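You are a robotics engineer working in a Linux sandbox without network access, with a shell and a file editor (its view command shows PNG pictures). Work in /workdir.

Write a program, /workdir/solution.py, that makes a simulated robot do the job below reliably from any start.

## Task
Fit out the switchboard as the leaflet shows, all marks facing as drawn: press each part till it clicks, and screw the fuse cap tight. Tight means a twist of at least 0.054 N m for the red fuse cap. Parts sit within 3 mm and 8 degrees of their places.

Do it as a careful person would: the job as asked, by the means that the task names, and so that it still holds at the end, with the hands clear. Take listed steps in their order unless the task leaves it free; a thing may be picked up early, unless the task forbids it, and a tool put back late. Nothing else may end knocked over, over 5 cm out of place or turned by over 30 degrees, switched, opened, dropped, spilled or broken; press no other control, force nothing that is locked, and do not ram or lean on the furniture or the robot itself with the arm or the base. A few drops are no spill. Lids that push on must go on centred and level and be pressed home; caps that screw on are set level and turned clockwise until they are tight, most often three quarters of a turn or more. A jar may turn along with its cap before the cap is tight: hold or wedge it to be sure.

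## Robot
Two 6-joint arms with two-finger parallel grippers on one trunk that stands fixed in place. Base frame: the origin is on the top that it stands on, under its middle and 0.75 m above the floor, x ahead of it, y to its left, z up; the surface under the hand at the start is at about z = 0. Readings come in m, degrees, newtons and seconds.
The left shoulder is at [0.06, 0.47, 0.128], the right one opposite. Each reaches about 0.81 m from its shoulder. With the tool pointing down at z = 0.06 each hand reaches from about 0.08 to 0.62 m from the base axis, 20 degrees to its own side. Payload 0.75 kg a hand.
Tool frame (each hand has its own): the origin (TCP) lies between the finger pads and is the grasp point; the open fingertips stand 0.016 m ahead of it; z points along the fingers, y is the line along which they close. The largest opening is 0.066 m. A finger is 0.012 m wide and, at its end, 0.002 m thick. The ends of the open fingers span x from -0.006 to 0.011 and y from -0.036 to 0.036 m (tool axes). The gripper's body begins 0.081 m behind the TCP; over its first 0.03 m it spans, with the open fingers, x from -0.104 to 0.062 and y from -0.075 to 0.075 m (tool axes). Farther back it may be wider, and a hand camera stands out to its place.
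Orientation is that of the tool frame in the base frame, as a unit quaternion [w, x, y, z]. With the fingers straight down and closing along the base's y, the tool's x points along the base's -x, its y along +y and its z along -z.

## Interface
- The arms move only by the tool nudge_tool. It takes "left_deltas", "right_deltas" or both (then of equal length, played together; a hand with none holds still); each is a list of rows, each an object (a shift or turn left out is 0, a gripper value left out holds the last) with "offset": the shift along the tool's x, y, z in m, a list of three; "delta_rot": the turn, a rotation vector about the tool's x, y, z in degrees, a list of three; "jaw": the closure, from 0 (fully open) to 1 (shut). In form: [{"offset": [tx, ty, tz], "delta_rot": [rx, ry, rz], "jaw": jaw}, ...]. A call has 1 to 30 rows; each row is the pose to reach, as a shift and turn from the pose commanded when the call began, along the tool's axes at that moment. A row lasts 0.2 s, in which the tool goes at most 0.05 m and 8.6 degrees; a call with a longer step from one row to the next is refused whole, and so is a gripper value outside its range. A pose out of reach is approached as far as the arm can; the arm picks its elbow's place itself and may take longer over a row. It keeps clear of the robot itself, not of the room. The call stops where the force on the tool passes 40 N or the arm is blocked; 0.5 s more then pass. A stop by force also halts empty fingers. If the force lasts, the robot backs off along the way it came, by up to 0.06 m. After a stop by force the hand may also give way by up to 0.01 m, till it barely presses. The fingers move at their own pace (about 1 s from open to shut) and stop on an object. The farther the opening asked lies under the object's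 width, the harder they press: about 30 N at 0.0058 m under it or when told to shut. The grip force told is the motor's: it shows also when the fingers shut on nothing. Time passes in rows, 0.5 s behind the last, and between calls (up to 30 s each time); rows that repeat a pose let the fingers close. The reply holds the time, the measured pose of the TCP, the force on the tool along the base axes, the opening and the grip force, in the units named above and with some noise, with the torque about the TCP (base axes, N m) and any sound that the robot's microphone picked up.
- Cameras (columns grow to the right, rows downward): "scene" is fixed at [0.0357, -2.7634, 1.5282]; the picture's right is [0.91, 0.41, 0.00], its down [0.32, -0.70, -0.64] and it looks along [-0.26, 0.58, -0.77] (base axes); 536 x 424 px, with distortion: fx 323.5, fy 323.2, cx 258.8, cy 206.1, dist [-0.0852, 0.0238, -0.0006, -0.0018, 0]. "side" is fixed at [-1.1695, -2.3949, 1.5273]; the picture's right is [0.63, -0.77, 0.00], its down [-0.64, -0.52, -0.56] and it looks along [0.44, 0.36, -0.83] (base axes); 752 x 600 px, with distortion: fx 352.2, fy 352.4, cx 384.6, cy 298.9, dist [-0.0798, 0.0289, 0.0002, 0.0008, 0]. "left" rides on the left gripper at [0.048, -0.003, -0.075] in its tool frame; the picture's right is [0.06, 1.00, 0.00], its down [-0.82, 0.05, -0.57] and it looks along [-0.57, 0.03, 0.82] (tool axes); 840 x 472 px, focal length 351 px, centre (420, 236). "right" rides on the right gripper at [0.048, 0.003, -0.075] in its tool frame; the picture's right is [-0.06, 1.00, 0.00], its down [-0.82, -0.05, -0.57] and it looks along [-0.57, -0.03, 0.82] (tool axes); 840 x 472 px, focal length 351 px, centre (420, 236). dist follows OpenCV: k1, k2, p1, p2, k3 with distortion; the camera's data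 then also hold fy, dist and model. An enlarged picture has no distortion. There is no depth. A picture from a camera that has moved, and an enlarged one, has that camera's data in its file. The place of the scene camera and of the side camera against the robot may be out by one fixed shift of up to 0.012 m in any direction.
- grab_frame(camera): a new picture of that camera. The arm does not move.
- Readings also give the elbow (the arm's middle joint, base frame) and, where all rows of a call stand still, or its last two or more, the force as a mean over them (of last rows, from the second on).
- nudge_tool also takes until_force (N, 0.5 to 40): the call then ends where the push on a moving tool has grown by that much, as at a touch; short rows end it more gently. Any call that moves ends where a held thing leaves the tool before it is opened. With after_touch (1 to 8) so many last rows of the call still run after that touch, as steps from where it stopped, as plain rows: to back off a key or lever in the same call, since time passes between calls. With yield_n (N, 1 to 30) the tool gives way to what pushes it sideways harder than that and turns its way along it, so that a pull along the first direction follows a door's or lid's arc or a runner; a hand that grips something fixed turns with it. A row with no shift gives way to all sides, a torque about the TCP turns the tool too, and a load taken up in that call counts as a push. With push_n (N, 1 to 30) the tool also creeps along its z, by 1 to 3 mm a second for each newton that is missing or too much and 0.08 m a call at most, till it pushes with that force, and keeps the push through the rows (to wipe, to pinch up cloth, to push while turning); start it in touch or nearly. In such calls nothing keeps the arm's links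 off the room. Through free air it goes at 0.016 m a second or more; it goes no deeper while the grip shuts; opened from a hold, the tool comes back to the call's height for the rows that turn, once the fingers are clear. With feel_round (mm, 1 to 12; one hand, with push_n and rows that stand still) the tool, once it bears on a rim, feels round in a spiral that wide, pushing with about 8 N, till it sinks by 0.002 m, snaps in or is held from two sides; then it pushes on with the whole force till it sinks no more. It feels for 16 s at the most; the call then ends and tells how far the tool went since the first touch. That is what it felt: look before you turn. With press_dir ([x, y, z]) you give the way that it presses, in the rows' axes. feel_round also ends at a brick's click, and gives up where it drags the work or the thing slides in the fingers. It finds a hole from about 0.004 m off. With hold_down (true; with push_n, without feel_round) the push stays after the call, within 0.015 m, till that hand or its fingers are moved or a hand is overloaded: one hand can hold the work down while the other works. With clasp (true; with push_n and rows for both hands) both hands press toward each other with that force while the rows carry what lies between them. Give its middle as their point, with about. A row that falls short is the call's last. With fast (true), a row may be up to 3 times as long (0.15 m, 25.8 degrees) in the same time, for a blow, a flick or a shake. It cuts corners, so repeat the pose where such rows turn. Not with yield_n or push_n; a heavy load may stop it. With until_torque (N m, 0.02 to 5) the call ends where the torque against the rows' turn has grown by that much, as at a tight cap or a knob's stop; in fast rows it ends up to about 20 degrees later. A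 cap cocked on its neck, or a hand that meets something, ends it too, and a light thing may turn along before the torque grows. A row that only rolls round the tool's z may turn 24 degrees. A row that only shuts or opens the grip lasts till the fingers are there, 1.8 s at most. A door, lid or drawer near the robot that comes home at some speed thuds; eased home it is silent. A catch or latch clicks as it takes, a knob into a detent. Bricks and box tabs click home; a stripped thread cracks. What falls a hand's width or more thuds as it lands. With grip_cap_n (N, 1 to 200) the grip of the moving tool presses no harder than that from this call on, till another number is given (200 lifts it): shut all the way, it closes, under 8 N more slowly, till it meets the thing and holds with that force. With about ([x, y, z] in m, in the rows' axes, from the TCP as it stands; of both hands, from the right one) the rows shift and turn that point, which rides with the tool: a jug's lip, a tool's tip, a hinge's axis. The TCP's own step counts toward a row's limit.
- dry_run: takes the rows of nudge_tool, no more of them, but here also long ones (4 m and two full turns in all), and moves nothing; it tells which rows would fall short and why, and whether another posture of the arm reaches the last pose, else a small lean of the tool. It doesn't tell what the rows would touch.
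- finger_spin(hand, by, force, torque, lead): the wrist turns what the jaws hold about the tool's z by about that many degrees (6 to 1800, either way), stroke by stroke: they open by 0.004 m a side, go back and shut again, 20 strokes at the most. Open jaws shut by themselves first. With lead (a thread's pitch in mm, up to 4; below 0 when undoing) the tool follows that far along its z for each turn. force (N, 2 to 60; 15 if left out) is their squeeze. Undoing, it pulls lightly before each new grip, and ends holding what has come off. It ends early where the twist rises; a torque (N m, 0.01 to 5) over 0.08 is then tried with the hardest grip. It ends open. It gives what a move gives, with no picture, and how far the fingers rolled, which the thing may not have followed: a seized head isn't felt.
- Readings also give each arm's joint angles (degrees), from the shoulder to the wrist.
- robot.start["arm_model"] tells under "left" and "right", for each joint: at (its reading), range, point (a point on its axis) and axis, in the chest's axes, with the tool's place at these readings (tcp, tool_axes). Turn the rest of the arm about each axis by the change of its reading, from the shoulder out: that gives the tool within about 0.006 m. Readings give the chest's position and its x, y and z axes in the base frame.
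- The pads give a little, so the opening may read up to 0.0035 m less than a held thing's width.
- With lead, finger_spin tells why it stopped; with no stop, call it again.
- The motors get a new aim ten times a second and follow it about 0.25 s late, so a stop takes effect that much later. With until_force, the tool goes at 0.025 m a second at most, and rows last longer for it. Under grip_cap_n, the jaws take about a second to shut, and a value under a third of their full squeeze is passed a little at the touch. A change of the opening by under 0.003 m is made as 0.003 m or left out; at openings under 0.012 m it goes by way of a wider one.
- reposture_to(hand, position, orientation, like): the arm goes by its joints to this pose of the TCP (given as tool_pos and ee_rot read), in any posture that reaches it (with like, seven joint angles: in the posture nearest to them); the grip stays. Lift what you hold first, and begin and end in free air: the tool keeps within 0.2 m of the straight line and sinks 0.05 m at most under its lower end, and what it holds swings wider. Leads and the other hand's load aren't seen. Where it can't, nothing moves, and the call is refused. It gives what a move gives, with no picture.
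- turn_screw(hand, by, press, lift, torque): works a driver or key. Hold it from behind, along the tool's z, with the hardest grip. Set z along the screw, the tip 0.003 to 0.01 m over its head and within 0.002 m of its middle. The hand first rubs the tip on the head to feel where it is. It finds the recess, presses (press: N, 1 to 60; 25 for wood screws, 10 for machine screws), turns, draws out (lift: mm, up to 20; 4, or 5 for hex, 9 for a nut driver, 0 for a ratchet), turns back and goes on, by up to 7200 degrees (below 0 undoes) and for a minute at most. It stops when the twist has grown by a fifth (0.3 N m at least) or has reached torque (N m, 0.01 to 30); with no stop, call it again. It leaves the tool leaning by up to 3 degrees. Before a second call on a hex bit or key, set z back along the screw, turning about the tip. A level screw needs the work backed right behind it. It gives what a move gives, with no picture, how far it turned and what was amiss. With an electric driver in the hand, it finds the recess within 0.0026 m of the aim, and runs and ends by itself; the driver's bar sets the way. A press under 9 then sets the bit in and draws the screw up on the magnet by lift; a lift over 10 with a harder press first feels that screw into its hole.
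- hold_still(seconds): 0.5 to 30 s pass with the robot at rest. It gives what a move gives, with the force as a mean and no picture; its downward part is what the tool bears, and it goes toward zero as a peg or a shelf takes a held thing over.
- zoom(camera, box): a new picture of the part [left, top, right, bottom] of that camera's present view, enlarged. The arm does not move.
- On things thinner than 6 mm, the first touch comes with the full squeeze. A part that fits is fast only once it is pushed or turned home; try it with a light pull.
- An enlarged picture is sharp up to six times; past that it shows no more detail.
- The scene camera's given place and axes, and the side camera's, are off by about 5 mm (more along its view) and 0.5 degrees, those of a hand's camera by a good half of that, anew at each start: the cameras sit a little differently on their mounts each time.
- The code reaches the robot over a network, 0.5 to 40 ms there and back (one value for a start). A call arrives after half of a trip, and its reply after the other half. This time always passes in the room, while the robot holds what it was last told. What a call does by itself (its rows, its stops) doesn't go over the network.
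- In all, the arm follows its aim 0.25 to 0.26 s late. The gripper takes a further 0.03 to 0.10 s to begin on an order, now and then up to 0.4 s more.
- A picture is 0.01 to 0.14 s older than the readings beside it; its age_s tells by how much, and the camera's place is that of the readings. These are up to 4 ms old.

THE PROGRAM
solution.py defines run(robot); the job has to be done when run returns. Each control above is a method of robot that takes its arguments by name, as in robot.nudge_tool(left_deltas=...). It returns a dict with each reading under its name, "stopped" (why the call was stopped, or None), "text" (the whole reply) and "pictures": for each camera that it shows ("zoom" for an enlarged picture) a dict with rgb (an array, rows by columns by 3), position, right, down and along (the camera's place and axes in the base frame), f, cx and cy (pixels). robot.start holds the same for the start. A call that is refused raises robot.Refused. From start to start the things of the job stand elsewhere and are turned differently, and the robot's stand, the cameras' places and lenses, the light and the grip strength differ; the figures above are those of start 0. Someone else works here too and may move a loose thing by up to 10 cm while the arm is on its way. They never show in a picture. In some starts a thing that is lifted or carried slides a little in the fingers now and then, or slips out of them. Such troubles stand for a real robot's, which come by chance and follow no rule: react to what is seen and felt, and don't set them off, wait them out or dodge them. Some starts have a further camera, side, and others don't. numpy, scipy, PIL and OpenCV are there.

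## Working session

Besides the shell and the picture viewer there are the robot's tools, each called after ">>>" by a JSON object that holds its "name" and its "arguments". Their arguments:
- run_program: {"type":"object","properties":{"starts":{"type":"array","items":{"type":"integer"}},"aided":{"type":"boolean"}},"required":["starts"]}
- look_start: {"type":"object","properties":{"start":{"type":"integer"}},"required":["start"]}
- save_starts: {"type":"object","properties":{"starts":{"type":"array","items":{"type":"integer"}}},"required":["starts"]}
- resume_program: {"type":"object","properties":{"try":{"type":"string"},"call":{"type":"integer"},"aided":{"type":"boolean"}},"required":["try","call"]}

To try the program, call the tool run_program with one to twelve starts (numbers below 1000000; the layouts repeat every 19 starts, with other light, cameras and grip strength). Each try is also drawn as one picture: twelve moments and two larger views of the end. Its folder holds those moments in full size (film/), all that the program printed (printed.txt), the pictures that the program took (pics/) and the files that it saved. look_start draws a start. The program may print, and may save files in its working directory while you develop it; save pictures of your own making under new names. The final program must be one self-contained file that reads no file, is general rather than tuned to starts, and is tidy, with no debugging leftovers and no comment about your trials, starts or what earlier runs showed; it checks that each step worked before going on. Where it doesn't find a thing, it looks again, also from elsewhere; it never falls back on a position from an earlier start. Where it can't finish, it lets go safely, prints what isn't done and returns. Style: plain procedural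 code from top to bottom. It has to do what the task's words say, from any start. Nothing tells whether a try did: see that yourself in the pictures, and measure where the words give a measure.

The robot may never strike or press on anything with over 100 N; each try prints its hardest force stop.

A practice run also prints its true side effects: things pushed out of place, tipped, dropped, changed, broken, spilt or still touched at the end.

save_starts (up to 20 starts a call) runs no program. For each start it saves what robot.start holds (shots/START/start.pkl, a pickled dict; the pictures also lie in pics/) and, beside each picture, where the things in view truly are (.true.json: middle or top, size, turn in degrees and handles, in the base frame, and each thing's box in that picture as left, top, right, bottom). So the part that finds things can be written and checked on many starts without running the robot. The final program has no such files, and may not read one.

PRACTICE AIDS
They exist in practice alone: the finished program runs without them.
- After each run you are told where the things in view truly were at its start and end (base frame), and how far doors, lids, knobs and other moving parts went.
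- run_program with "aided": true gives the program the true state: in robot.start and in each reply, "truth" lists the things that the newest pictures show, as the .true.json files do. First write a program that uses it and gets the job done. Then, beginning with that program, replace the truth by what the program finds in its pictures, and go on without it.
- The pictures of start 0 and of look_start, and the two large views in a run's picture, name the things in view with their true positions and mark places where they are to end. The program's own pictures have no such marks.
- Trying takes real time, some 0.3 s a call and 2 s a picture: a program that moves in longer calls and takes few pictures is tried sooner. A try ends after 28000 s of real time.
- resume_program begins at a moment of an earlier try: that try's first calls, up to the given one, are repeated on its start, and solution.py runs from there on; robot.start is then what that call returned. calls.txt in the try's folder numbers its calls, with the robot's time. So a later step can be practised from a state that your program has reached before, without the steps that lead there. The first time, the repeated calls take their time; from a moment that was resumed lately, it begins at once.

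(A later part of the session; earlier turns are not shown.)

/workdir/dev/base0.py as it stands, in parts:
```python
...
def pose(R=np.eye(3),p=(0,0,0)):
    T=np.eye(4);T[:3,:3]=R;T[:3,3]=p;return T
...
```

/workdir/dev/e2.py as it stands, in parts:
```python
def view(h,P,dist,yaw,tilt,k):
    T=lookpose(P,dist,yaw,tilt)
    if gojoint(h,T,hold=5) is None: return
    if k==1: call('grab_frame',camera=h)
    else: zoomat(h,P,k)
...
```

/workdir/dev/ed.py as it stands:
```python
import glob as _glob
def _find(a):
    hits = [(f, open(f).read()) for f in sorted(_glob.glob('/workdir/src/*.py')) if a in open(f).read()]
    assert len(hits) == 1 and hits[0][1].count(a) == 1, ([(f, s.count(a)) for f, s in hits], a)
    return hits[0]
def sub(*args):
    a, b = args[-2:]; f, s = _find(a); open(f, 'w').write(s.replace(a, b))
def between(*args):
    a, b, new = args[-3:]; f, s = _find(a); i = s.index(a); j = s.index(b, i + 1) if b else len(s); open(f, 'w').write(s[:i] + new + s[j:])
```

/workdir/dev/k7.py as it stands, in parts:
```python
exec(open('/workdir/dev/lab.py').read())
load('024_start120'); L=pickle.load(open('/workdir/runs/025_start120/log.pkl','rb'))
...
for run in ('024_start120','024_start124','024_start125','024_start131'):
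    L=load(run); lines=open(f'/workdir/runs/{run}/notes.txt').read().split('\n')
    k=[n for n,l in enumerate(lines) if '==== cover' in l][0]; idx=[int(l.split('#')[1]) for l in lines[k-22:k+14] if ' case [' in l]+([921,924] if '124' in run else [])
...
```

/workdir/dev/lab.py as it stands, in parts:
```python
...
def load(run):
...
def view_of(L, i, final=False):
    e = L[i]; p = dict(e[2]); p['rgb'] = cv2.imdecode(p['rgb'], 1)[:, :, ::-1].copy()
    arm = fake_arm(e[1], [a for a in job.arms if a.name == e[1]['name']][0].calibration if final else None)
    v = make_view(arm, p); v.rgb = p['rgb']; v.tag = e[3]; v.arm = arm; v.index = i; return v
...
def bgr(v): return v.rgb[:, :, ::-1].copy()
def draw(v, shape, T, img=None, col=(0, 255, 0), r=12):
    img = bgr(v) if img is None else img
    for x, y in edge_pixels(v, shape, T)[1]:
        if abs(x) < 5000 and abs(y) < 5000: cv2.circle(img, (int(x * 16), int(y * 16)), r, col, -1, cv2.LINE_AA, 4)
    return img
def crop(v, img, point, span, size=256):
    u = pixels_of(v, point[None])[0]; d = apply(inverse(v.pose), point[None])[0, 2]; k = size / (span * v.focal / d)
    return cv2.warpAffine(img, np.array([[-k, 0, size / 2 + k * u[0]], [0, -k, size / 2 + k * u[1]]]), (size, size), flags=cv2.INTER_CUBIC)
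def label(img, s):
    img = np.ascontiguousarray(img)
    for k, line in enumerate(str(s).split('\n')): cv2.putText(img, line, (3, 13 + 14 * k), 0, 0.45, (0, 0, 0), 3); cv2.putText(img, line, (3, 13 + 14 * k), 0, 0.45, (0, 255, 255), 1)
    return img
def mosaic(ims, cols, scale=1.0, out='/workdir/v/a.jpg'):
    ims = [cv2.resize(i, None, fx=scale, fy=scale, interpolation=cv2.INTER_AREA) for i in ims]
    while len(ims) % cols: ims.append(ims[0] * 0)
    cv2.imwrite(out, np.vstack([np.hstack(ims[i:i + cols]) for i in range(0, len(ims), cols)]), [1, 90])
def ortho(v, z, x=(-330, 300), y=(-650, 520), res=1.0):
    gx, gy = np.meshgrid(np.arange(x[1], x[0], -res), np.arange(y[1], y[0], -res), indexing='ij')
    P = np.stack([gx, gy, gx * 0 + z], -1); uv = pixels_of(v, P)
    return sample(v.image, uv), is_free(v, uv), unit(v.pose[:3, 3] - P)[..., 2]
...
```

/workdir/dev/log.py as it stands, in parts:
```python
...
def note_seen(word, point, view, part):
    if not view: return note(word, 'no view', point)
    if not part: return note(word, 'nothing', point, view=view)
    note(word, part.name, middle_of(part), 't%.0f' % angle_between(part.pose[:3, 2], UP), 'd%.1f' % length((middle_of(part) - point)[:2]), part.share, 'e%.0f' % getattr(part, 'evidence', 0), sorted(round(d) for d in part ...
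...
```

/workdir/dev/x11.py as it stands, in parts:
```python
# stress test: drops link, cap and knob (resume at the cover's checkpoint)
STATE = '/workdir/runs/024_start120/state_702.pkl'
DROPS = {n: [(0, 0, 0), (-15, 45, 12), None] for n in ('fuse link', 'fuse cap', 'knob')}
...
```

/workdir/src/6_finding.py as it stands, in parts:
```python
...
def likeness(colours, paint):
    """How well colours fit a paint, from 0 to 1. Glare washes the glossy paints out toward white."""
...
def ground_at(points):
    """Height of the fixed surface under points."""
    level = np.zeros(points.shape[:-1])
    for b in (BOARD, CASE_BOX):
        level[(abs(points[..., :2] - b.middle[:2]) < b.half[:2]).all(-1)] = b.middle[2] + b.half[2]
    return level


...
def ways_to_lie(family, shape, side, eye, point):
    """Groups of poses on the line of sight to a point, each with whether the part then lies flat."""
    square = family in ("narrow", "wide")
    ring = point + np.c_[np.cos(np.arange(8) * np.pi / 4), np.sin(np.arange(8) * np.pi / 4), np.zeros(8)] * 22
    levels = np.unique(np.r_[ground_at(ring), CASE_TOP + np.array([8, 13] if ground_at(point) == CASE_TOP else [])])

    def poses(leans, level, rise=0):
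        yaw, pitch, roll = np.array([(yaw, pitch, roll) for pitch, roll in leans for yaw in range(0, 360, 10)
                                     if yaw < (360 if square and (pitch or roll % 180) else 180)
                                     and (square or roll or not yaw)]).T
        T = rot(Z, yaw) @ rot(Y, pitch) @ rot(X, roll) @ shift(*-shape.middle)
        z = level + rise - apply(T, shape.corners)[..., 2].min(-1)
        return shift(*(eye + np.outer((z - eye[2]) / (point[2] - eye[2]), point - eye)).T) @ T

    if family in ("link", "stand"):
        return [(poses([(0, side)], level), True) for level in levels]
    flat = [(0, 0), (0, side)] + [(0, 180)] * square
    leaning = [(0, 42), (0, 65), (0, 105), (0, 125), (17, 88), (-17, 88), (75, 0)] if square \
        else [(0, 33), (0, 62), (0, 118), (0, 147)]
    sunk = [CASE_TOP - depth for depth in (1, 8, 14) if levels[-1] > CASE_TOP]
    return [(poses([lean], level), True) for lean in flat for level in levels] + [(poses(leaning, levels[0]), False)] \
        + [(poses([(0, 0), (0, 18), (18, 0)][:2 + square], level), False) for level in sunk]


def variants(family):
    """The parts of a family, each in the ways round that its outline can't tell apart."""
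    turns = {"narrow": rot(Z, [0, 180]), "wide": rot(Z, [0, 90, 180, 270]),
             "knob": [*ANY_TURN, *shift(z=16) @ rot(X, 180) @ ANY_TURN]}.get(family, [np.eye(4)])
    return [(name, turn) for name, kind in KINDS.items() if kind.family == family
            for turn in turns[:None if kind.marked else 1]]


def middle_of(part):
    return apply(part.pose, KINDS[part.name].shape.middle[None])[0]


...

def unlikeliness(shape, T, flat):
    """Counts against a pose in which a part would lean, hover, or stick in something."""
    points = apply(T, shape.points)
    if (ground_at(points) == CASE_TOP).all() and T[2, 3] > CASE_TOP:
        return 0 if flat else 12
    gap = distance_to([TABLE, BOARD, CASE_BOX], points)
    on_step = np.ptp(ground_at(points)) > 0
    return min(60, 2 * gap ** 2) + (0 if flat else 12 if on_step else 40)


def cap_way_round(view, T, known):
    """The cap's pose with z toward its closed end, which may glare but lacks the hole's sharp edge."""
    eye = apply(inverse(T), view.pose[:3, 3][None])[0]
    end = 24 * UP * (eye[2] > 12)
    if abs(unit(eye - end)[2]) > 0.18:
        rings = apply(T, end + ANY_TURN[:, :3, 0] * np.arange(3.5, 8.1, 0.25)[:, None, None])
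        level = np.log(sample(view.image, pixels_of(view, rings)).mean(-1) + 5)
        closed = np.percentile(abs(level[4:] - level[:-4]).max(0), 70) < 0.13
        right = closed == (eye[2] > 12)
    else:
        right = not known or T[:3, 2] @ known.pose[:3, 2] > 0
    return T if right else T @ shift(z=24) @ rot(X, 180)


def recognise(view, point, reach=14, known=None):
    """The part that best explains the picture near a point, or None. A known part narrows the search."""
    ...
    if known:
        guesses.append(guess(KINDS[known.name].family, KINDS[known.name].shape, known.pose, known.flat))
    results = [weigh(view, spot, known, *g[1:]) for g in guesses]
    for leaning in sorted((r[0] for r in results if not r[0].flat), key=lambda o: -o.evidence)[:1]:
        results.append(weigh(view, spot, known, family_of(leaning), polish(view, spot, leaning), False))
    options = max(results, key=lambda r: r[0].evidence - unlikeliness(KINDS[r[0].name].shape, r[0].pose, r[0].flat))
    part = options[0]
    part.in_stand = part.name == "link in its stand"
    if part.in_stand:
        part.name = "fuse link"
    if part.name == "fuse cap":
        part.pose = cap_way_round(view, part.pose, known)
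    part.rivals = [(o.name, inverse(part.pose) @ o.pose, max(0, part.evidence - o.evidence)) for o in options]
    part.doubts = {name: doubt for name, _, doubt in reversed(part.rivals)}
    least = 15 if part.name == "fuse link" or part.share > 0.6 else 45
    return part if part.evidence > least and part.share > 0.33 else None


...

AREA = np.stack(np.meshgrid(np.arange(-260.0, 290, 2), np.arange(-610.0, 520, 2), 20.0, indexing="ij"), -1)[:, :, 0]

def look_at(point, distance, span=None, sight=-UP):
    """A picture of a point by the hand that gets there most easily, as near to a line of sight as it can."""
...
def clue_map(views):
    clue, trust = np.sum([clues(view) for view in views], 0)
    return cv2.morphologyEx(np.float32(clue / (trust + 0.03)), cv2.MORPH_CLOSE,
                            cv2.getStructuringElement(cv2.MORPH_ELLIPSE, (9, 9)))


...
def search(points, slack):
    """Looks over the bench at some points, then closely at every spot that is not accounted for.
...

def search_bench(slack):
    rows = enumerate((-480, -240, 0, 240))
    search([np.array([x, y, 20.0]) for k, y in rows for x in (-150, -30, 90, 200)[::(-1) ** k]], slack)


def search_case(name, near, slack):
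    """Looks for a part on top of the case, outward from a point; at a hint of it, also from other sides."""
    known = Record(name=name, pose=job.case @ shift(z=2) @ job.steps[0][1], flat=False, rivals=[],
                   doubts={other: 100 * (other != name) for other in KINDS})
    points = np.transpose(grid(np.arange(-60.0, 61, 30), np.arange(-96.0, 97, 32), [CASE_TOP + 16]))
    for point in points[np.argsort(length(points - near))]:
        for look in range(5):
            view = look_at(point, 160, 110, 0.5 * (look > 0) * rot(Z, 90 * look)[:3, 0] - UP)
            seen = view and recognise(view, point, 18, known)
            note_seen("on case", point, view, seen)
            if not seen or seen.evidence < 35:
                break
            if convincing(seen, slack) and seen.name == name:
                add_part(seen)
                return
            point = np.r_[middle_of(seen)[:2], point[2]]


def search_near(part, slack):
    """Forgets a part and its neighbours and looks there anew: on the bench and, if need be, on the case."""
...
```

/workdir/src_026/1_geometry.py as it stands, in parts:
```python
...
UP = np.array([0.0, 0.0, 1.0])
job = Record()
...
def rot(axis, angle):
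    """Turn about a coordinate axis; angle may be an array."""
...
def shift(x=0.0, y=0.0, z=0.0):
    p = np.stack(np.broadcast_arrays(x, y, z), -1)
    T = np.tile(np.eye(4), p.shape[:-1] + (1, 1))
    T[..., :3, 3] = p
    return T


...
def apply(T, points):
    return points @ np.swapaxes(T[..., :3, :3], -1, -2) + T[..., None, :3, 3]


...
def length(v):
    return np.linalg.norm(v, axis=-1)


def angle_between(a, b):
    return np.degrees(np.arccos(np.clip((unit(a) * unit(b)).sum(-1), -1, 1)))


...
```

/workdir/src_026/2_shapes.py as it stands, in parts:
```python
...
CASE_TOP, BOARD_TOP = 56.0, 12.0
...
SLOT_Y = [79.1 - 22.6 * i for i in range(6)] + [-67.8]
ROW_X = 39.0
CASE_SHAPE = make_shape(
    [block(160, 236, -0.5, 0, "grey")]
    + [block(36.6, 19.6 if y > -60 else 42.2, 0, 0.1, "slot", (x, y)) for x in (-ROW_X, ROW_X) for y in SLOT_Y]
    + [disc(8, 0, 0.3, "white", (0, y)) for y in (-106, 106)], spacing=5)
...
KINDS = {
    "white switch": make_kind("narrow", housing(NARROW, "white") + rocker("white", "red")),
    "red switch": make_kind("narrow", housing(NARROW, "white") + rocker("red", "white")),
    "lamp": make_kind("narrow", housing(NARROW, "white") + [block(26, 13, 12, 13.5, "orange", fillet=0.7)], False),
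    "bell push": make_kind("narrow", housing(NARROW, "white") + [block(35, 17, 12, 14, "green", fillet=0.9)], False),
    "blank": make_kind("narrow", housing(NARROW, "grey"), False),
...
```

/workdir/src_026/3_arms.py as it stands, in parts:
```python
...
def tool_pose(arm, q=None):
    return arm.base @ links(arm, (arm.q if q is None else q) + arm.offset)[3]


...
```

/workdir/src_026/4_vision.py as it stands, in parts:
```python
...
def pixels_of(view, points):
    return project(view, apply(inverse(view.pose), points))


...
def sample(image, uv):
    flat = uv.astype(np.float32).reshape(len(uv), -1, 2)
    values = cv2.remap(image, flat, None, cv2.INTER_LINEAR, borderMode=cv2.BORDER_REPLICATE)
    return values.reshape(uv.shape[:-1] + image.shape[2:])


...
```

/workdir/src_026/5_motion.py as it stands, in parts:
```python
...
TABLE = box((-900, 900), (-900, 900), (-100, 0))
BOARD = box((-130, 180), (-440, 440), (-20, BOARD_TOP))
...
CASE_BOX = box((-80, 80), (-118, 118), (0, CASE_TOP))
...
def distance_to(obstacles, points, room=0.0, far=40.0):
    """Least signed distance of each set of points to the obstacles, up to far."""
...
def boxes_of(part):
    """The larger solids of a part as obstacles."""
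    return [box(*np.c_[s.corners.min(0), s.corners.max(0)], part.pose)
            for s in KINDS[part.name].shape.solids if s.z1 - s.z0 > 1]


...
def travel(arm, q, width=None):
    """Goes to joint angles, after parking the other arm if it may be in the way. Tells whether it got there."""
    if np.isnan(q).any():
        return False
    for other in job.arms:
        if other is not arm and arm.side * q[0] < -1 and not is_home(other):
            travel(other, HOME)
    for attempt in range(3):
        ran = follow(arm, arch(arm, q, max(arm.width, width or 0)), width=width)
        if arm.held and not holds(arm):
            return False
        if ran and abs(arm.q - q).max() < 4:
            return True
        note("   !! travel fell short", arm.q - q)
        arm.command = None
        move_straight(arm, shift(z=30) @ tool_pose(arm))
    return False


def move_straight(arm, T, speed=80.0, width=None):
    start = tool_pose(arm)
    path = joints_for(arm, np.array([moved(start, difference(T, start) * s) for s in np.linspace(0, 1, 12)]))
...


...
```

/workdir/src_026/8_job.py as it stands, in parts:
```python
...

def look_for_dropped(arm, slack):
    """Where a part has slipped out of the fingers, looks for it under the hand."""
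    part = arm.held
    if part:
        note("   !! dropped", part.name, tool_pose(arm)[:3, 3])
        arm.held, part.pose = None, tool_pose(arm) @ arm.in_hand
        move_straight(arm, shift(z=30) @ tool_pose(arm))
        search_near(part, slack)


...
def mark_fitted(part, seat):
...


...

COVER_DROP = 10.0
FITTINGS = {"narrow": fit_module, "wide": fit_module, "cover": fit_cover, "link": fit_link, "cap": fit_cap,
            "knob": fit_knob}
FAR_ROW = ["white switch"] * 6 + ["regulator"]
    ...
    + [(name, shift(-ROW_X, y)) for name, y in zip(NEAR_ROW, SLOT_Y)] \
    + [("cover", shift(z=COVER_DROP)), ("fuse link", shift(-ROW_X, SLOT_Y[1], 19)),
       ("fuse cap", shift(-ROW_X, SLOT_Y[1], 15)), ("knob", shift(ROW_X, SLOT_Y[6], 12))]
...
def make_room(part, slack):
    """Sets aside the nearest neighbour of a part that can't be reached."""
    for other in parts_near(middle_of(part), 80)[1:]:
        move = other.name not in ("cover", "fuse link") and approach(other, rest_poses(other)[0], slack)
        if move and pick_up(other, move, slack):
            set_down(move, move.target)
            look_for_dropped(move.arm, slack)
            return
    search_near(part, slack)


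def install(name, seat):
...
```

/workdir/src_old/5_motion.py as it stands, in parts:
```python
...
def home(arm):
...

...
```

```bash
cd /workdir && python3 dev/show.py 027 46 49 87 90 93 155 394 539 && sed -n 18,45p runs/027_start120/notes.txt | cut -c1-170; grep -n "GAVE\|====\|INJECT" runs/027_start120/notes.txt
```

```text
732 1423    !! INJECT drop fuse link [-38.7  56.8 110.3]
732 1423 checkpoint drop rss 164
733 1424    !! dropped fuse link [-37.4  54.6 131.6]
734 1426 search near [-38.6  56.7 110.5]
742 1440 clue nothing [-58. 134.  20.] #43
744 1443 on case fuse link [-40.8  55.8  78.7] t7 d13.6 0.52 e21 [] #46
746 1445 on case fuse link [-36.6  57.7  74. ] t14 d24.2 0.57 e40 [] #49
746 1445 plan fuse link left 6 20.00 True
749 1453 review fuse link [-39.4  55.2  81.7] t13 d3.7 0.67 e46 [] #53
749 1453 plan fuse link left 6 20.00 True
751 1457 review fuse link [-38.4  56.1  86.2] t32 d1.3 0.83 e60 [] #56
751 1457 plan fuse link left 6 20.00 True
753 1460 review fuse link [-35.6  51.8  83.7] t44 d5.1 0.76 e53 [] #59
753 1460 plan fuse link left 6 20.00 True
755 1462 review fuse link [-34.6  50.4  83.8] t49 d1.8 0.67 e33 [] #62
755 1462 plan fuse link left 6 20.00 True
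760 1470 at grasp [-0.1 -0.7 -0.2] [ 0.3 -2.4 -1. ]
761 1471 gripped 5.00 32.90
763 1476    !! INJECT drop fuse link [-55.  100.4 122.6]
763 1476 checkpoint drop rss 164
764 1477    !! dropped fuse link [-50.6  95.9 143. ]
765 1479 search near [-54.6  99.9 122.5]
773 1493 clue nothing [-58. 134.  20.] #81
775 1497 on case nothing [-60.  96.  72.] #84
777 1499 on case fuse link [-34.9  98.5  72. ] t90 d5.5 0.50 e26 [] #87
779 1501 on case fuse link [-37.8  55.5  70.5] t5 d23.8 0.60 e22 [] #90
781 1503 on case fuse link [-37.3  55.1  87.3] t2 d11.5 0.79 e43 [] #93
781 1503 plan fuse link left 6 20.00 True
1:702 1371 checkpoint ==== cover rss 101
12:724 1408 checkpoint ==== fuse link rss 164
18:732 1423    !! INJECT drop fuse link [-38.7  56.8 110.3]
36:763 1476    !! INJECT drop fuse link [-55.  100.4 122.6]
330:1434 2523    !! GAVE UP fuse link
331:1434 2523 checkpoint ==== fuse cap rss 319
359:1491 2655    !! INJECT drop fuse cap [-38.5  55.7 109.4]
381:1538 2730    !! INJECT drop fuse cap [-53.8 100.4 119.7]
481:1806 3128    !! INJECT drop fuse cap [-169.2   97.2   44.9]
597:2134 3576    !! GAVE UP fuse cap
598:2134 3576 checkpoint ==== knob rss 347
610:2155 3624    !! INJECT drop knob [ 38.5 -66.5 104.6]
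619:2175 3654    !! INJECT drop knob [ 23.9 -23.8 110.4]
787:2485 4289    !! INJECT drop knob [-68.4 -29.  103.9]
```

View /workdir/v/a.jpg

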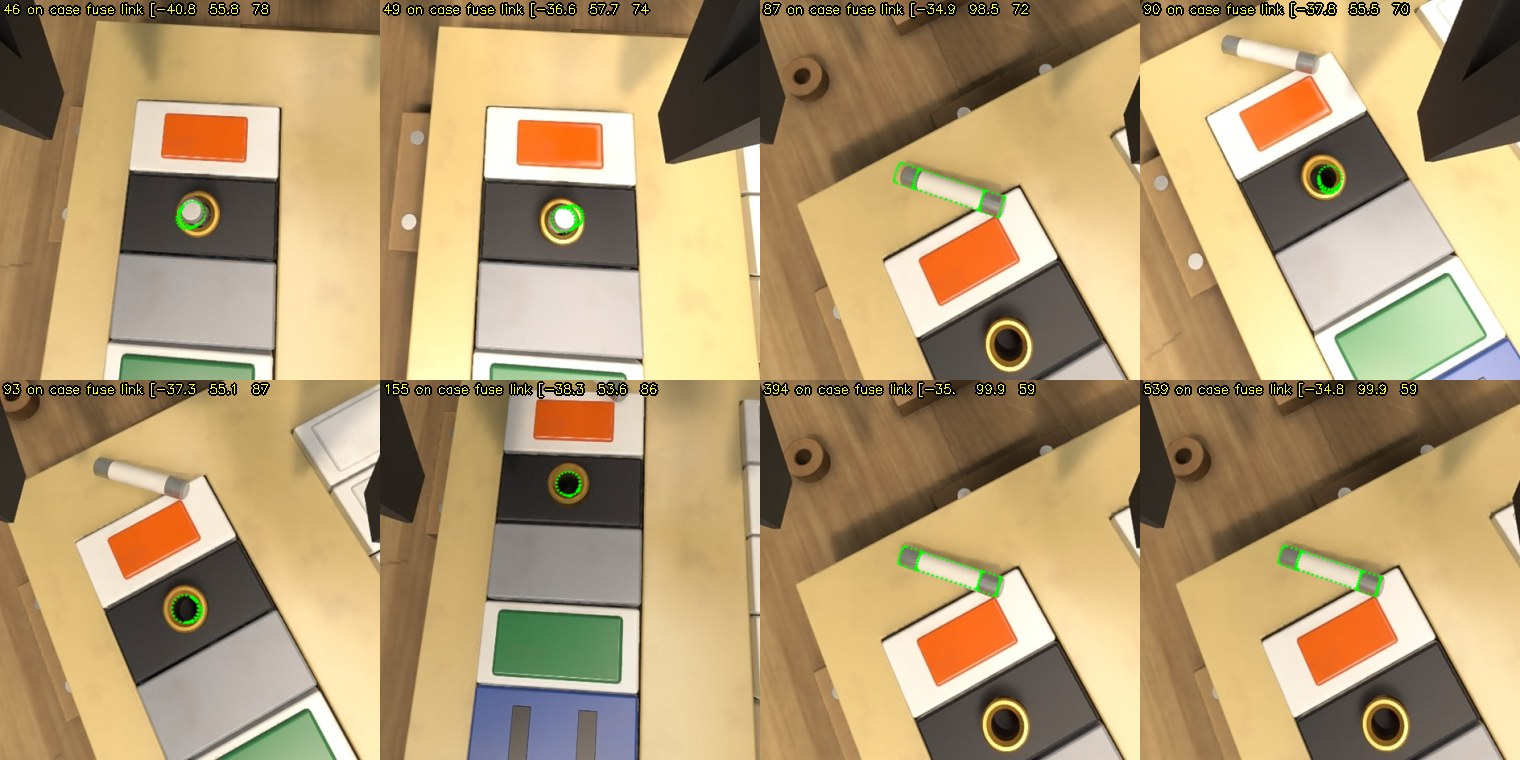

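```bash
cd /workdir && sed -n 331,420p runs/027_start120/notes.txt | grep -v "on case nothing" | cut -c1-140; echo ...; sed -n 420,600p runs/027_start120/notes.txt | grep -v "on case nothing\|clue nothing" | cut -c1-140 | head -70
```

```text
1434 2523 checkpoint ==== fuse cap rss 319
1434 2523 plan fuse cap left 20 34.00 False
1437 2535 review fuse cap [-142.6  202.9   13.3] t116 d0.7 0.49 e72 [] #949
1437 2535 plan fuse cap left 20 34.00 False
1439 2542 review fuse cap [-142.8  202.9    9.7] t90 d0.3 0.53 e61 [] #952
1439 2542 plan fuse cap left 20 34.00 False
1441 2549 review fuse cap [-143.5  203.3   14.8] t120 d0.8 0.45 e65 [] #955
1441 2549 plan fuse cap left 20 34.00 False
1443 2555 review fuse cap [-142.9  202.1   14.6] t124 d1.3 0.48 e80 [] #958
1443 2555 plan fuse cap left 20 34.00 False
1447 2566 at grasp [ 0.  -0.1 -0.2] [ 0.2 -0.4 -1. ]
1448 2567 gripped 17.80 32.80
1451 2575 in hand [ 1.  -0.4  4.  -0.5 -2.7 -0.4] 0.51 3.57 #967
1453 2577 in hand [ 1.5 -0.4  1.9  0.4 -0.6 -0.6] 0.53 3.42 #970
1460 2586 set down [ 2.9 -1.5  7.9] [1.7 3.6 7.3] 17.80
1462 2589 plan fuse cap right 20 34.00 False
1465 2600 review fuse cap [ -47.6 -280.9   21.8] t90 d14.4 0.57 e122 [] #983
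1465 2600 plan fuse cap right 20 34.00 False
1467 2605 review fuse cap [ -48.1 -280.9   21.7] t90 d0.5 0.56 e131 [] #986
1470 2610 at grasp [ 0.6 -0.4 -0.5] [ 0.9  1.3 -1.6]
1471 2611 gripped 18.30 33.20
1474 2619 in hand [ 0.   0.3 -1.5 -0.   0.9 -0.2] 0.86 1.47 #994
1475 2622 set down [-0.5  0.7  0.8] [-0.4  0.6  0.5] 18.30
1477 2624 plan fuse cap left 20 34.00 True
1480 2636 review fuse cap [-172.1 -113.5   12.1] t0 d1.7 0.67 e138 [] #1001
1480 2636 plan fuse cap left 20 34.00 True
1488 2650 at grasp [ 0.6 -0.2 -0.3] [ 1.1 -1.8 -0.7]
1489 2650 gripped 17.90 32.70
1491 2655    !! INJECT drop fuse cap [-38.5  55.7 109.4]
1491 2655 checkpoint drop rss 319
1492 2656    !! dropped fuse cap [-37.3  53.3 134.1]
1493 2658 search near [-38.8  56.2 121.4]
1509 2679 on case fuse cap [ 4.5 53.8 73.7] t90 d11.2 0.74 e118 [] #1035
1509 2679 plan fuse cap left 20 27.00 False
1511 2685 review fuse cap [ 3.8 54.  73.8] t90 d0.7 0.58 e104 [] #1038
1511 2685 plan fuse cap left 20 27.00 False
1515 2694 at grasp [0.1 0.6 1. ] [-0.6  1.   2.7]
1516 2695 gripped 18.40 33.20
1519 2701 in hand [ 0.  -0.2 -0.3 -0.   0.3  0.1] 0.90 0.57 #1047
1526 2710 set down [1.1 0.1 0.5] [ 1.  -1.   1.4] 18.40
1528 2713 plan fuse cap left 20 34.00 True
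1530 2717 review fuse cap [-169.3   96.3   11.9] t0 d1.4 0.61 e136 [] #1059
1530 2717 plan fuse cap left 20 34.00 True
1532 2720 review fuse cap [-168.8   96.5   11.9] t0 d0.5 0.67 e144 [] #1062
1535 2725 at grasp [ 0.2  0.7 -0.3] [-0.5  0.2 -0.3]
1536 2726 gripped 17.80 33.20
1538 2730    !! INJECT drop fuse cap [-53.8 100.4 119.7]
1538 2730 checkpoint drop rss 319
1539 2731    !! nudge_tool None ['heard: thud']
1539 2731    !! dropped fuse cap [-51.7  98.5 144.1]
1540 2733 search near [-52.6 100.4 131.5]
1548 2747 clue nothing [-60. 134.  20.] #1079
...
1618 2820    !! searching bench for fuse cap
1722 2956    !! searching bench for fuse cap
1760 3026 found fuse cap [-250.6   25.7   12.1] t180 d0.7 0.72 e99 [] #1363
1762 3032 found knob [-100.9  381.4   19.8] t0 d1.1 0.63 e183 [] #1366
1762 3032 plan fuse cap right 20 34.00 False
1765 3047 review fuse cap [-251.2   25.4   11.8] t180 d0.6 0.63 e123 [] #1370
1765 3047 plan fuse cap right 20 34.00 False
1771 3062 at grasp [ 0.8 -0.3 -0.2] [-0.7 -1.   0. ]
1772 3062 gripped 18.60 33.10
1775 3071 in hand [-0.1  0.3 -0.1 -0.1  1.8  0.1] 0.78 1.16 #1381
1778 3075 set down [ 1.  -0.   0.4] [3.  0.5 0.8] 18.60
1780 3078 plan fuse cap left 20 34.00 False
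1783 3088 review fuse cap [ -66.1 -281.5   22.1] t90 d2.6 0.59 e129 [] #1390
1783 3088 plan fuse cap left 20 34.00 False
1790 3099 at grasp [0.2 0.5 0.7] [-1.   3.4  0.7]
1791 3100 gripped 18.50 33.30
1794 3107 in hand [ 0.5 -0.1 -1.8 -0.4  1.1 -0.1] 0.89 1.96 #1402
1795 3109 set down [-0.5  0.3  0.6] [-0.6  1.  -0.8] 18.50
1797 3112 plan fuse cap left 20 34.00 True
1799 3116 review fuse cap [-170.    96.3   12.1] t0 d1.2 0.59 e138 [] #1408
1799 3116 plan fuse cap left 20 34.00 True
1804 3125 at grasp [-0.4 -0.1  0.4] [ 0.3  0.7 -0.6]
1805 3126 gripped 18.10 33.10
1806 3128    !! INJECT drop fuse cap [-169.2   97.2   44.9]
1806 3128 checkpoint drop rss 340
1807 3129    !! dropped fuse cap [-169.1   94.5   70.2]
1808 3130 search near [-169.7   97.    56.9]
1814 3138    !! searching bench for fuse cap
1918 3278    !! searching bench for fuse cap
1956 3348 found knob [-101.9  381.5   19.8] t0 d2.5 0.77 e203 [] #1602
2026 3428    !! searching bench for fuse cap
2062 3496 found knob [-101.8  381.    19.9] t0 d5.9 0.68 e201 [] #1744
2134 3576    !! GAVE UP fuse cap
2134 3576 checkpoint ==== knob rss 347
2134 3576 plan knob left 28 42.00 False
2136 3584 review knob [-100.9  381.2   19.7] t0 d0.9 0.67 e189 [] #1855
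```

```bash
cd /workdir && cat > dev/a1.py <<'EOF'
exec(open('/workdir/dev/lab.py').read())
AREA = np.stack(np.meshgrid(np.arange(-420.0, 290, 2), np.arange(-640.0, 560, 2), 20.0, indexing="ij"), -1)[:, :, 0]
ims=[]
for run,lo,hi in (('026_start132',0,0),('026_start137',0,0),('027_start120',1,1)):
    if lo:
        load('024_start120'); L=pickle.load(open('/workdir/runs/027_start120/log.pkl','rb')); vars(job).update(pickle.load(open('/workdir/runs/027_start120/state_1806.pkl','rb')))
        idx=[i for i in range(1430,1500) if L[i][0]=='view' and L[i][2]['f']<360][3:19]
    else:
        L=load(run); lines=open(f'/workdir/runs/{run}/notes.txt').read().split('\n')
        last=max(int(l.split('#')[1]) for l in lines if ' sight ' in l and '#' in l)
        idx=[i for i in range(last+1,last+80) if L[i][0]=='view' and L[i][2]['f']<360][:16]
    V=[view_of(L,i) for i in idx]; c=clue_map(V); heat=cv2.GaussianBlur(c,(0,0),5)
    O=[ortho(v,5,(-420,290),(-640,560),2.0) for v in V]
    w=np.array([f*np.clip(z-0.5,0,1)**4 for _,f,z in O]); im=(np.array([o for o,_,_ in O])*w[...,None]).sum(0)/(w.sum(0)[...,None]+1e-9)
    a=np.uint8(im[...,::-1]); b=np.uint8(np.clip(heat[::-1,::-1]*400,0,255))[...,None].repeat(3,2); b[heat[::-1,::-1]>0.25]=(0,0,255)
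    for m in (a,b): m[(290+260)//2]=(0,255,0)
    ims+= [a,b]
mosaic(ims,2,1.15)
EOF
python3 dev/a1.py
```

```text
(no output)
```

View /workdir/v/a.jpg

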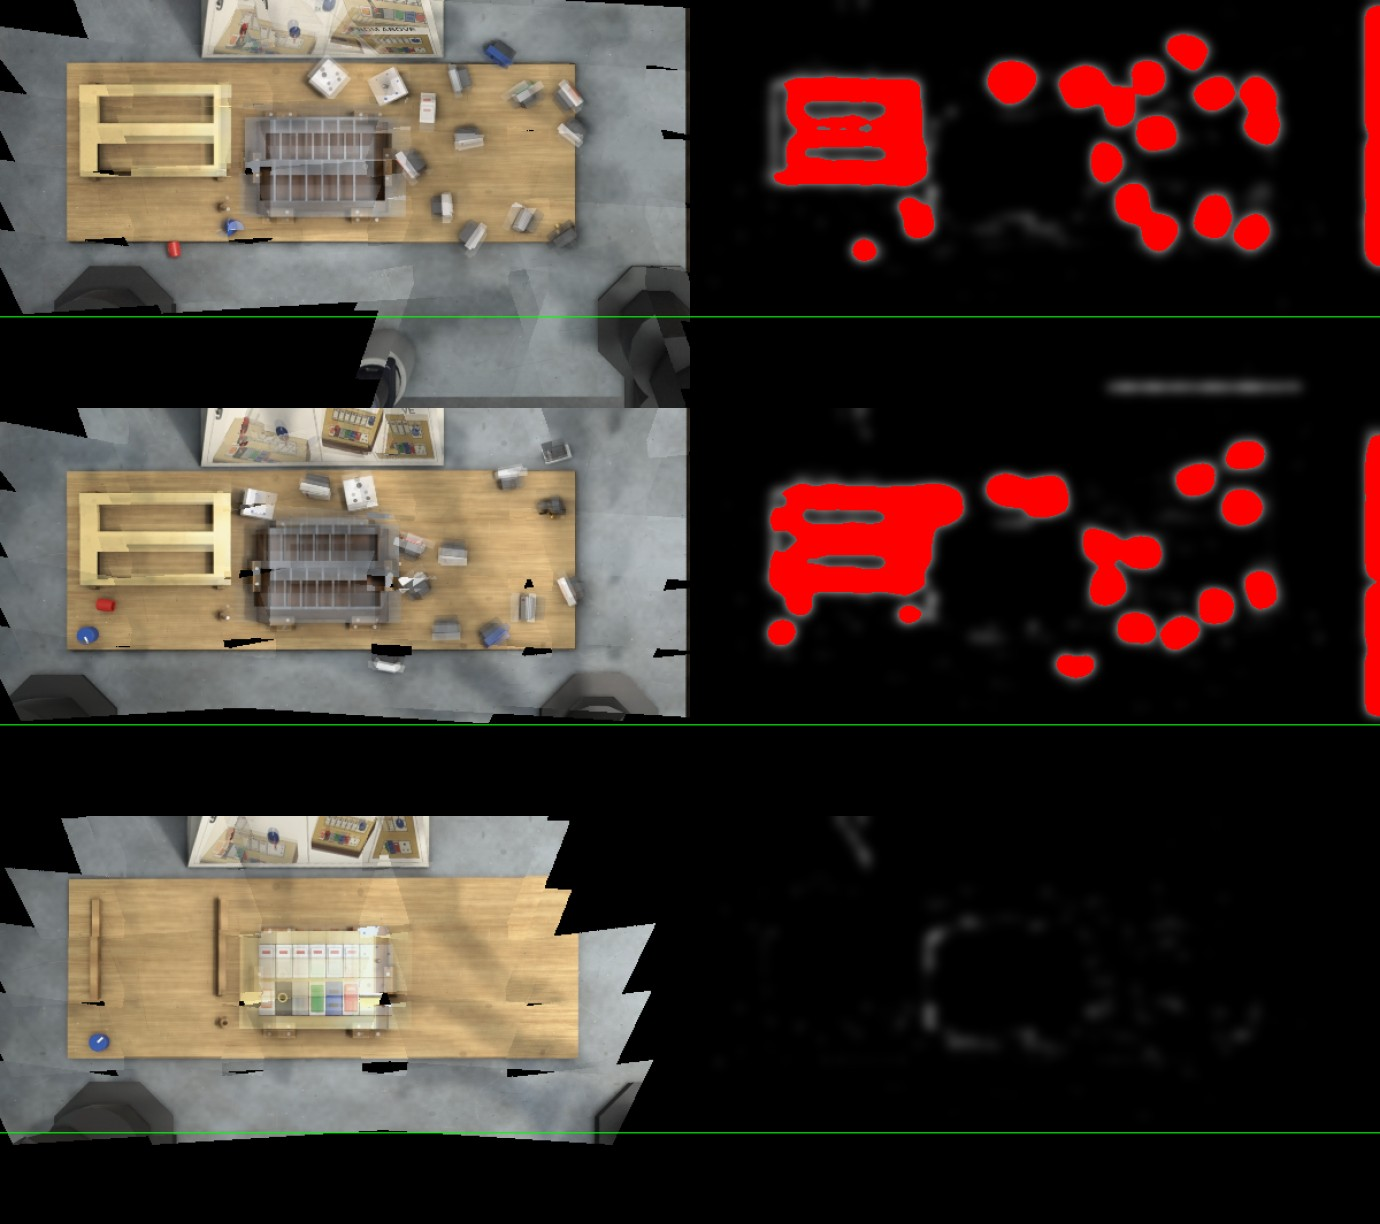

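```bash
cd /workdir && python3 dev/d1.py 3 && cp v/a.jpg v/d1_before.jpg && cat > dev/d2.py <<'EOF'
exec(open('/workdir/dev/lab.py').read())
from multiprocessing import Pool
load('024_start120'); L=pickle.load(open('/workdir/runs/027_start120/log.pkl','rb'))
lines=open('/workdir/runs/027_start120/notes.txt').read().split('\n')
def one(a):
    i,name,state,pt=a
    vars(job).update(pickle.load(open(f'/workdir/runs/027_start120/state_{state}.pkl','rb'))); job.built=CASE_SHAPE
    for p in job.parts:
        if p.seat is not None: mark_fitted(p,p.seat)
    v=view_of(L,i); pt=np.array(pt,float)
    known=Record(name=name,pose=job.case@shift(z=2)@job.steps[0][1],flat=name=='fuse link',rivals=[],doubts={n:100*(n!=name) for n in KINDS})
    t=time.time(); p=recognise(v,pt,18,known)
    txt=f'{i} {name}\n'+(f'{middle_of(p).round()} t{angle_between(p.pose[:3,2],UP):.0f}\ns{p.share:.2f} e{p.evidence:.0f}' if p else 'None')+f' {time.time()-t:.0f}s'
    return label(crop(v,draw(v,KINDS[p.name].shape,p.pose,r=20) if p else bgr(v),pt,90,190),txt)
def mid(l): return [float(x) for x in l.split('[')[1].split(']')[0].split()]
J=[(i,'fuse link',732,(-38,57,76)) for i in (46,49,53,56,59,62)]+[(i,'fuse link',763,(-30,96,72)) for i in (87,394,539)]+[(i,'fuse link',763,(-38,57,76)) for i in (90,93,127,155,170,194,262,265,304,391,412,527,548)]
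J+=[(1035,'fuse cap',1491,(0,64,72)),(1038,'fuse cap',1491,(4,54,72))]
K=[l for l in lines[610:790] if ('on case knob' in l or 'review knob' in l)]
J+=[(int(l.split('#')[1]),'knob',2175,mid(l)[:2]+[72]) for l in K[:24]]
with Pool(2) as P: mosaic(P.map(one,J),8)
EOF
python3 - <<'EOF'
exec(open('dev/ed.py').read())
between('def unlikeliness(shape, T, flat):','def cap_way_round','''def unlikeliness(shape, T, flat):
    """Counts against a pose in which a part would lean, hover, or stick in anything but a slot or its own seat."""
    points = apply(T, shape.points)
    ground, gap = ground_at(points), distance_to([TABLE, BOARD, CASE_BOX], points)
    on_case = (ground == CASE_TOP).all() and T[2, 3] > CASE_TOP
    if on_case and length((T - job.case @ job.steps[0][1])[:2, 3]) < 3:
        gap = 0
    elif ground.max() == CASE_TOP:
        fitted = [b for part in job.parts if part.seat is not None for b in boxes_of(part)]
        gap = min(max(gap, 0) if on_case else gap, distance_to(fitted, points))
    return min(60, 2 * gap ** 2) + (0 if flat else 12 if on_case or np.ptp(ground) > 0 else 40)


''')
sub('''    if part.in_stand:
        part.name = "fuse link"
''','''    if part.in_stand:
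        part.name = "fuse link"
    elif part.name == "fuse link" and likeness(sample(view.image, pixels_of(view, part.pose[None, :3, 3])), "white") < 0.5:
        return None  # from above, the empty bore has the outline of a link
''')
sub('''job.steps[0][1], flat=False, rivals=[],''','''job.steps[0][1], flat=name == "fuse link", rivals=[],''')
sub('''            if not seen or seen.evidence < 35:''','''            if not seen or seen.evidence < 35 and name != "fuse link":''')
sub('np.arange(-260.0, 290, 2)','np.arange(-400.0, 290, 2)')
between('def search_bench(slack):','def search_case','''def search_bench(slack):
    """With much slack, the search also goes back between the arms, where a part may have rolled."""
    rows = enumerate((-480, -240, 0, 240))
    points = [(x, y) for k, y in rows for x in (-150, -30, 90, 200)[::(-1) ** k]]
    points += [(-280, y) for y in (240, 80, -150, -310) if slack > 0.1]
    search([np.r_[point, 20.0] for point in points], slack)


''')
EOF
diff -r src src_026; python3 dev/d2.py
```

```text
diff -r src/6_finding.py src_026/6_finding.py
194c194
<     """Counts against a pose in which a part would lean, hover, or stick in anything but a slot or its own seat."""
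---
>     """Counts against a pose in which a part would lean, hover, or stick in something."""
196,203c196,200
<     ground, gap = ground_at(points), distance_to([TABLE, BOARD, CASE_BOX], points)
<     on_case = (ground == CASE_TOP).all() and T[2, 3] > CASE_TOP
<     if on_case and length((T - job.case @ job.steps[0][1])[:2, 3]) < 3:
<         gap = 0
<     elif ground.max() == CASE_TOP:
<         fitted = [b for part in job.parts if part.seat is not None for b in boxes_of(part)]
<         gap = min(max(gap, 0) if on_case else gap, distance_to(fitted, points))
<     return min(60, 2 * gap ** 2) + (0 if flat else 12 if on_case or np.ptp(ground) > 0 else 40)
---
>     if (ground_at(points) == CASE_TOP).all() and T[2, 3] > CASE_TOP:
>         return 0 if flat else 12
>     gap = distance_to([TABLE, BOARD, CASE_BOX], points)
>     on_step = np.ptp(ground_at(points)) > 0
>     return min(60, 2 * gap ** 2) + (0 if flat else 12 if on_step else 40)
249,250d245
<     elif part.name == "fuse link" and likeness(sample(view.image, pixels_of(view, part.pose[None, :3, 3])), "white") < 0.5:
<         return None  # from above, the empty bore has the outline of a link
261c256
< AREA = np.stack(np.meshgrid(np.arange(-400.0, 290, 2), np.arange(-610.0, 520, 2), 20.0, indexing="ij"), -1)[:, :, 0]
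---
> AREA = np.stack(np.meshgrid(np.arange(-260.0, 290, 2), np.arange(-610.0, 520, 2), 20.0, indexing="ij"), -1)[:, :, 0]
411d405
<     """With much slack, the search also goes back between the arms, where a part may have rolled."""
413,415c407
<     points = [(x, y) for k, y in rows for x in (-150, -30, 90, 200)[::(-1) ** k]]
<     points += [(-280, y) for y in (240, 80, -150, -310) if slack > 0.1]
<     search([np.r_[point, 20.0] for point in points], slack)
---
>     search([np.array([x, y, 20.0]) for k, y in rows for x in (-150, -30, 90, 200)[::(-1) ** k]], slack)
420c412
<     known = Record(name=name, pose=job.case @ shift(z=2) @ job.steps[0][1], flat=name == "fuse link", rivals=[],
---
>     known = Record(name=name, pose=job.case @ shift(z=2) @ job.steps[0][1], flat=False, rivals=[],
428c420
<             if not seen or seen.evidence < 35 and name != "fuse link":
---
>             if not seen or seen.evidence < 35:
```

View /workdir/v/a.jpg

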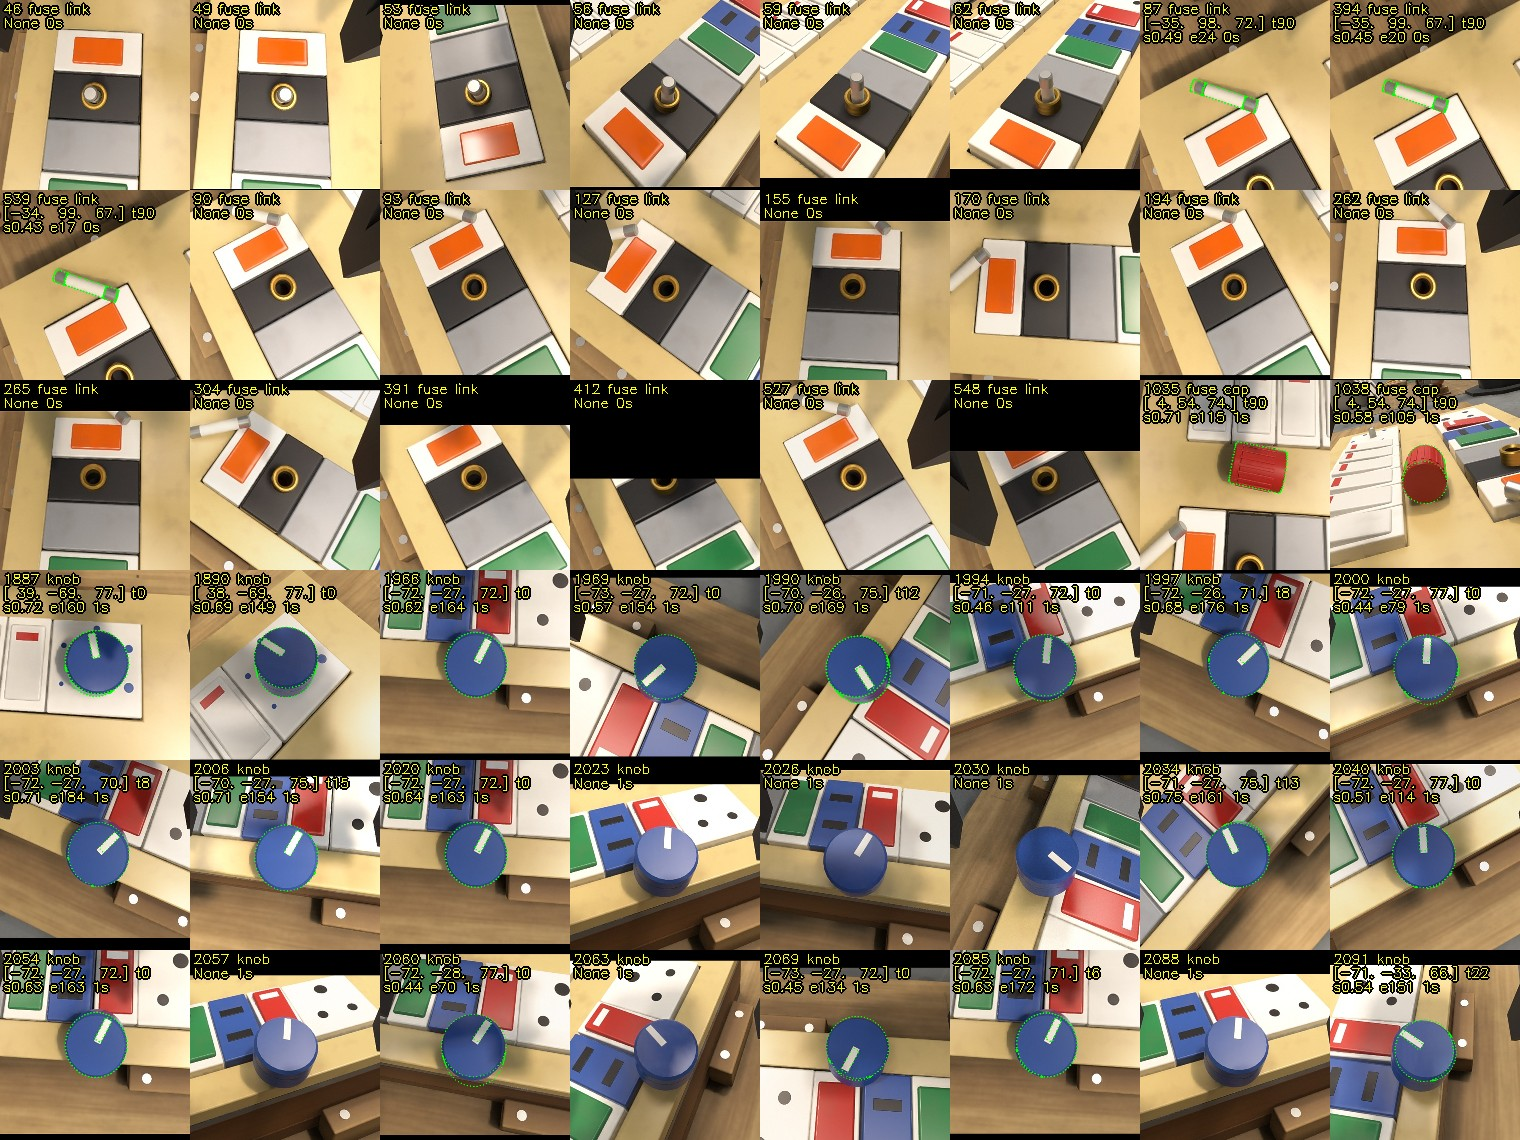

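```bash
cd /workdir && python3 - <<'EOF'
exec(open('dev/ed.py').read())
sub('''    elif part.name == "fuse link" and likeness(sample(view.image, pixels_of(view, part.pose[None, :3, 3])), "white") < 0.5:
        return None  # from above, the empty bore has the outline of a link
''','')
between('''    if family in ("link", "stand"):''','def variants','''    flat = [(0, side)] if family in ("link", "stand") else [(0, 0), (0, side)] + [(0, 180)] * square
    groups = [(poses([lean], level), True) for lean in flat for level in levels]
    if family == "link":
        groups += [(poses([(0, 78), (0, 102)], level), False) for level in levels[:-1]]
    elif square:
        groups.append((poses([(0, 42), (0, 65), (0, 105), (0, 125), (17, 88), (-17, 88), (75, 0)], levels[0]), False))
        groups += [(poses([(0, 0), (0, 18), (18, 0)], CASE_TOP - depth), False) for depth in (1, 8, 14) if on_case]
    elif family != "stand":
        groups.append((poses([(0, 33), (0, 62), (0, 118), (0, 147)], levels[0]), False))
        groups += [(poses([(0, 15), (0, 165)], CASE_TOP + 8), False)] * on_case
    return groups


''')
sub('''    square = family in ("narrow", "wide")
    ring''','''    square, on_case = family in ("narrow", "wide"), bool(ground_at(point) == CASE_TOP)
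    ring''')
sub('''np.array([8, 13] if ground_at(point) == CASE_TOP else [])''','''np.array([8, 13] * on_case)''')
sub('''    known = Record(name=name, pose=job.case @ shift(z=2) @ job.steps[0][1], flat=name == "fuse link", rivals=[],
                   doubts={other: 100 * (other != name) for other in KINDS})
''','''    over_seat = job.case @ shift(z=2) @ job.steps[0][1] @ rot(Y, 90 * (name == "fuse link"))
    known = Record(name=name, pose=over_seat, flat=False, rivals=[],
                   doubts={other: 100 * (other != name) for other in KINDS})
''')
sub('''def look_for_dropped(arm, slack):
    """Where a part has slipped out of the fingers, looks for it under the hand."""''','''def bore_is_filled():
    """From above, the empty bore of the fuse holder is black, and a link in it is bright."""
    mouth = (job.case @ LINK_SEAT)[:3, 3]
    view = look_at(mouth, 160, 60)
    note_seen("bore", mouth, view, None)
    return view is not None and sample(view.image, pixels_of(view, mouth[None])).mean() > 70


def look_for_dropped(arm, slack):
    """Where a part has slipped out of the fingers, looks for it under the hand. A link may have dropped home."""''')
sub('''        move_straight(arm, shift(z=30) @ tool_pose(arm))
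        search_near(part, slack)
''','''        move_straight(arm, shift(z=30) @ tool_pose(arm))
        if part.name == "fuse link" and bore_is_filled():
            mark_fitted(part, LINK_SEAT)
        else:
            search_near(part, slack)
''')
sub('''        look_for_dropped(move.arm, slack)
    return False
''','''        look_for_dropped(move.arm, slack)
        if part.seat is not None:
            return True
    return False
''')
sub('''COVER_DROP = 10.0
''','''COVER_DROP = 10.0
LINK_SEAT = shift(-ROW_X, SLOT_Y[1], 19)
''')
sub('''("fuse link", shift(-ROW_X, SLOT_Y[1], 19)),''','''("fuse link", LINK_SEAT),''')
EOF
sed -i "s/pose=job.case@shift(z=2)@job.steps\[0\]\[1\],flat=name=='fuse link'/pose=job.case@shift(z=2)@job.steps[0][1]@rot(Y,90*(name=='fuse link')),flat=False/" dev/d2.py
cat >> dev/d2.py <<'EOF'
vars(job).update(pickle.load(open(f'/workdir/runs/027_start120/state_763.pkl','rb')))
m=(job.case@LINK_SEAT)[:3,3]
for i in (46,49,53,56,59,62,90,93,127,155,170,194,262,265,304,527):
    v=view_of(L,i); print(i, round(angle_between(v.pose[:3,3]-m,UP)), sample(v.image,pixels_of(v,m[None])).mean().round(), end=' | ')
EOF
python3 dev/d2.py
```

```text
46 4 150.0 | 49 7 241.0 | 53 16 98.0 | 56 29 89.0 | 59 41 106.0 | 62 46 104.0 | 90 8 5.0 | 93 5 30.0 | 127 8 4.0 | 155 14 18.0 | 170 3 2.0 | 194 5 32.0 | 262 8 5.0 | 265 14 18.0 | 304 14 8.0 | 527 8 5.0 | 
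```

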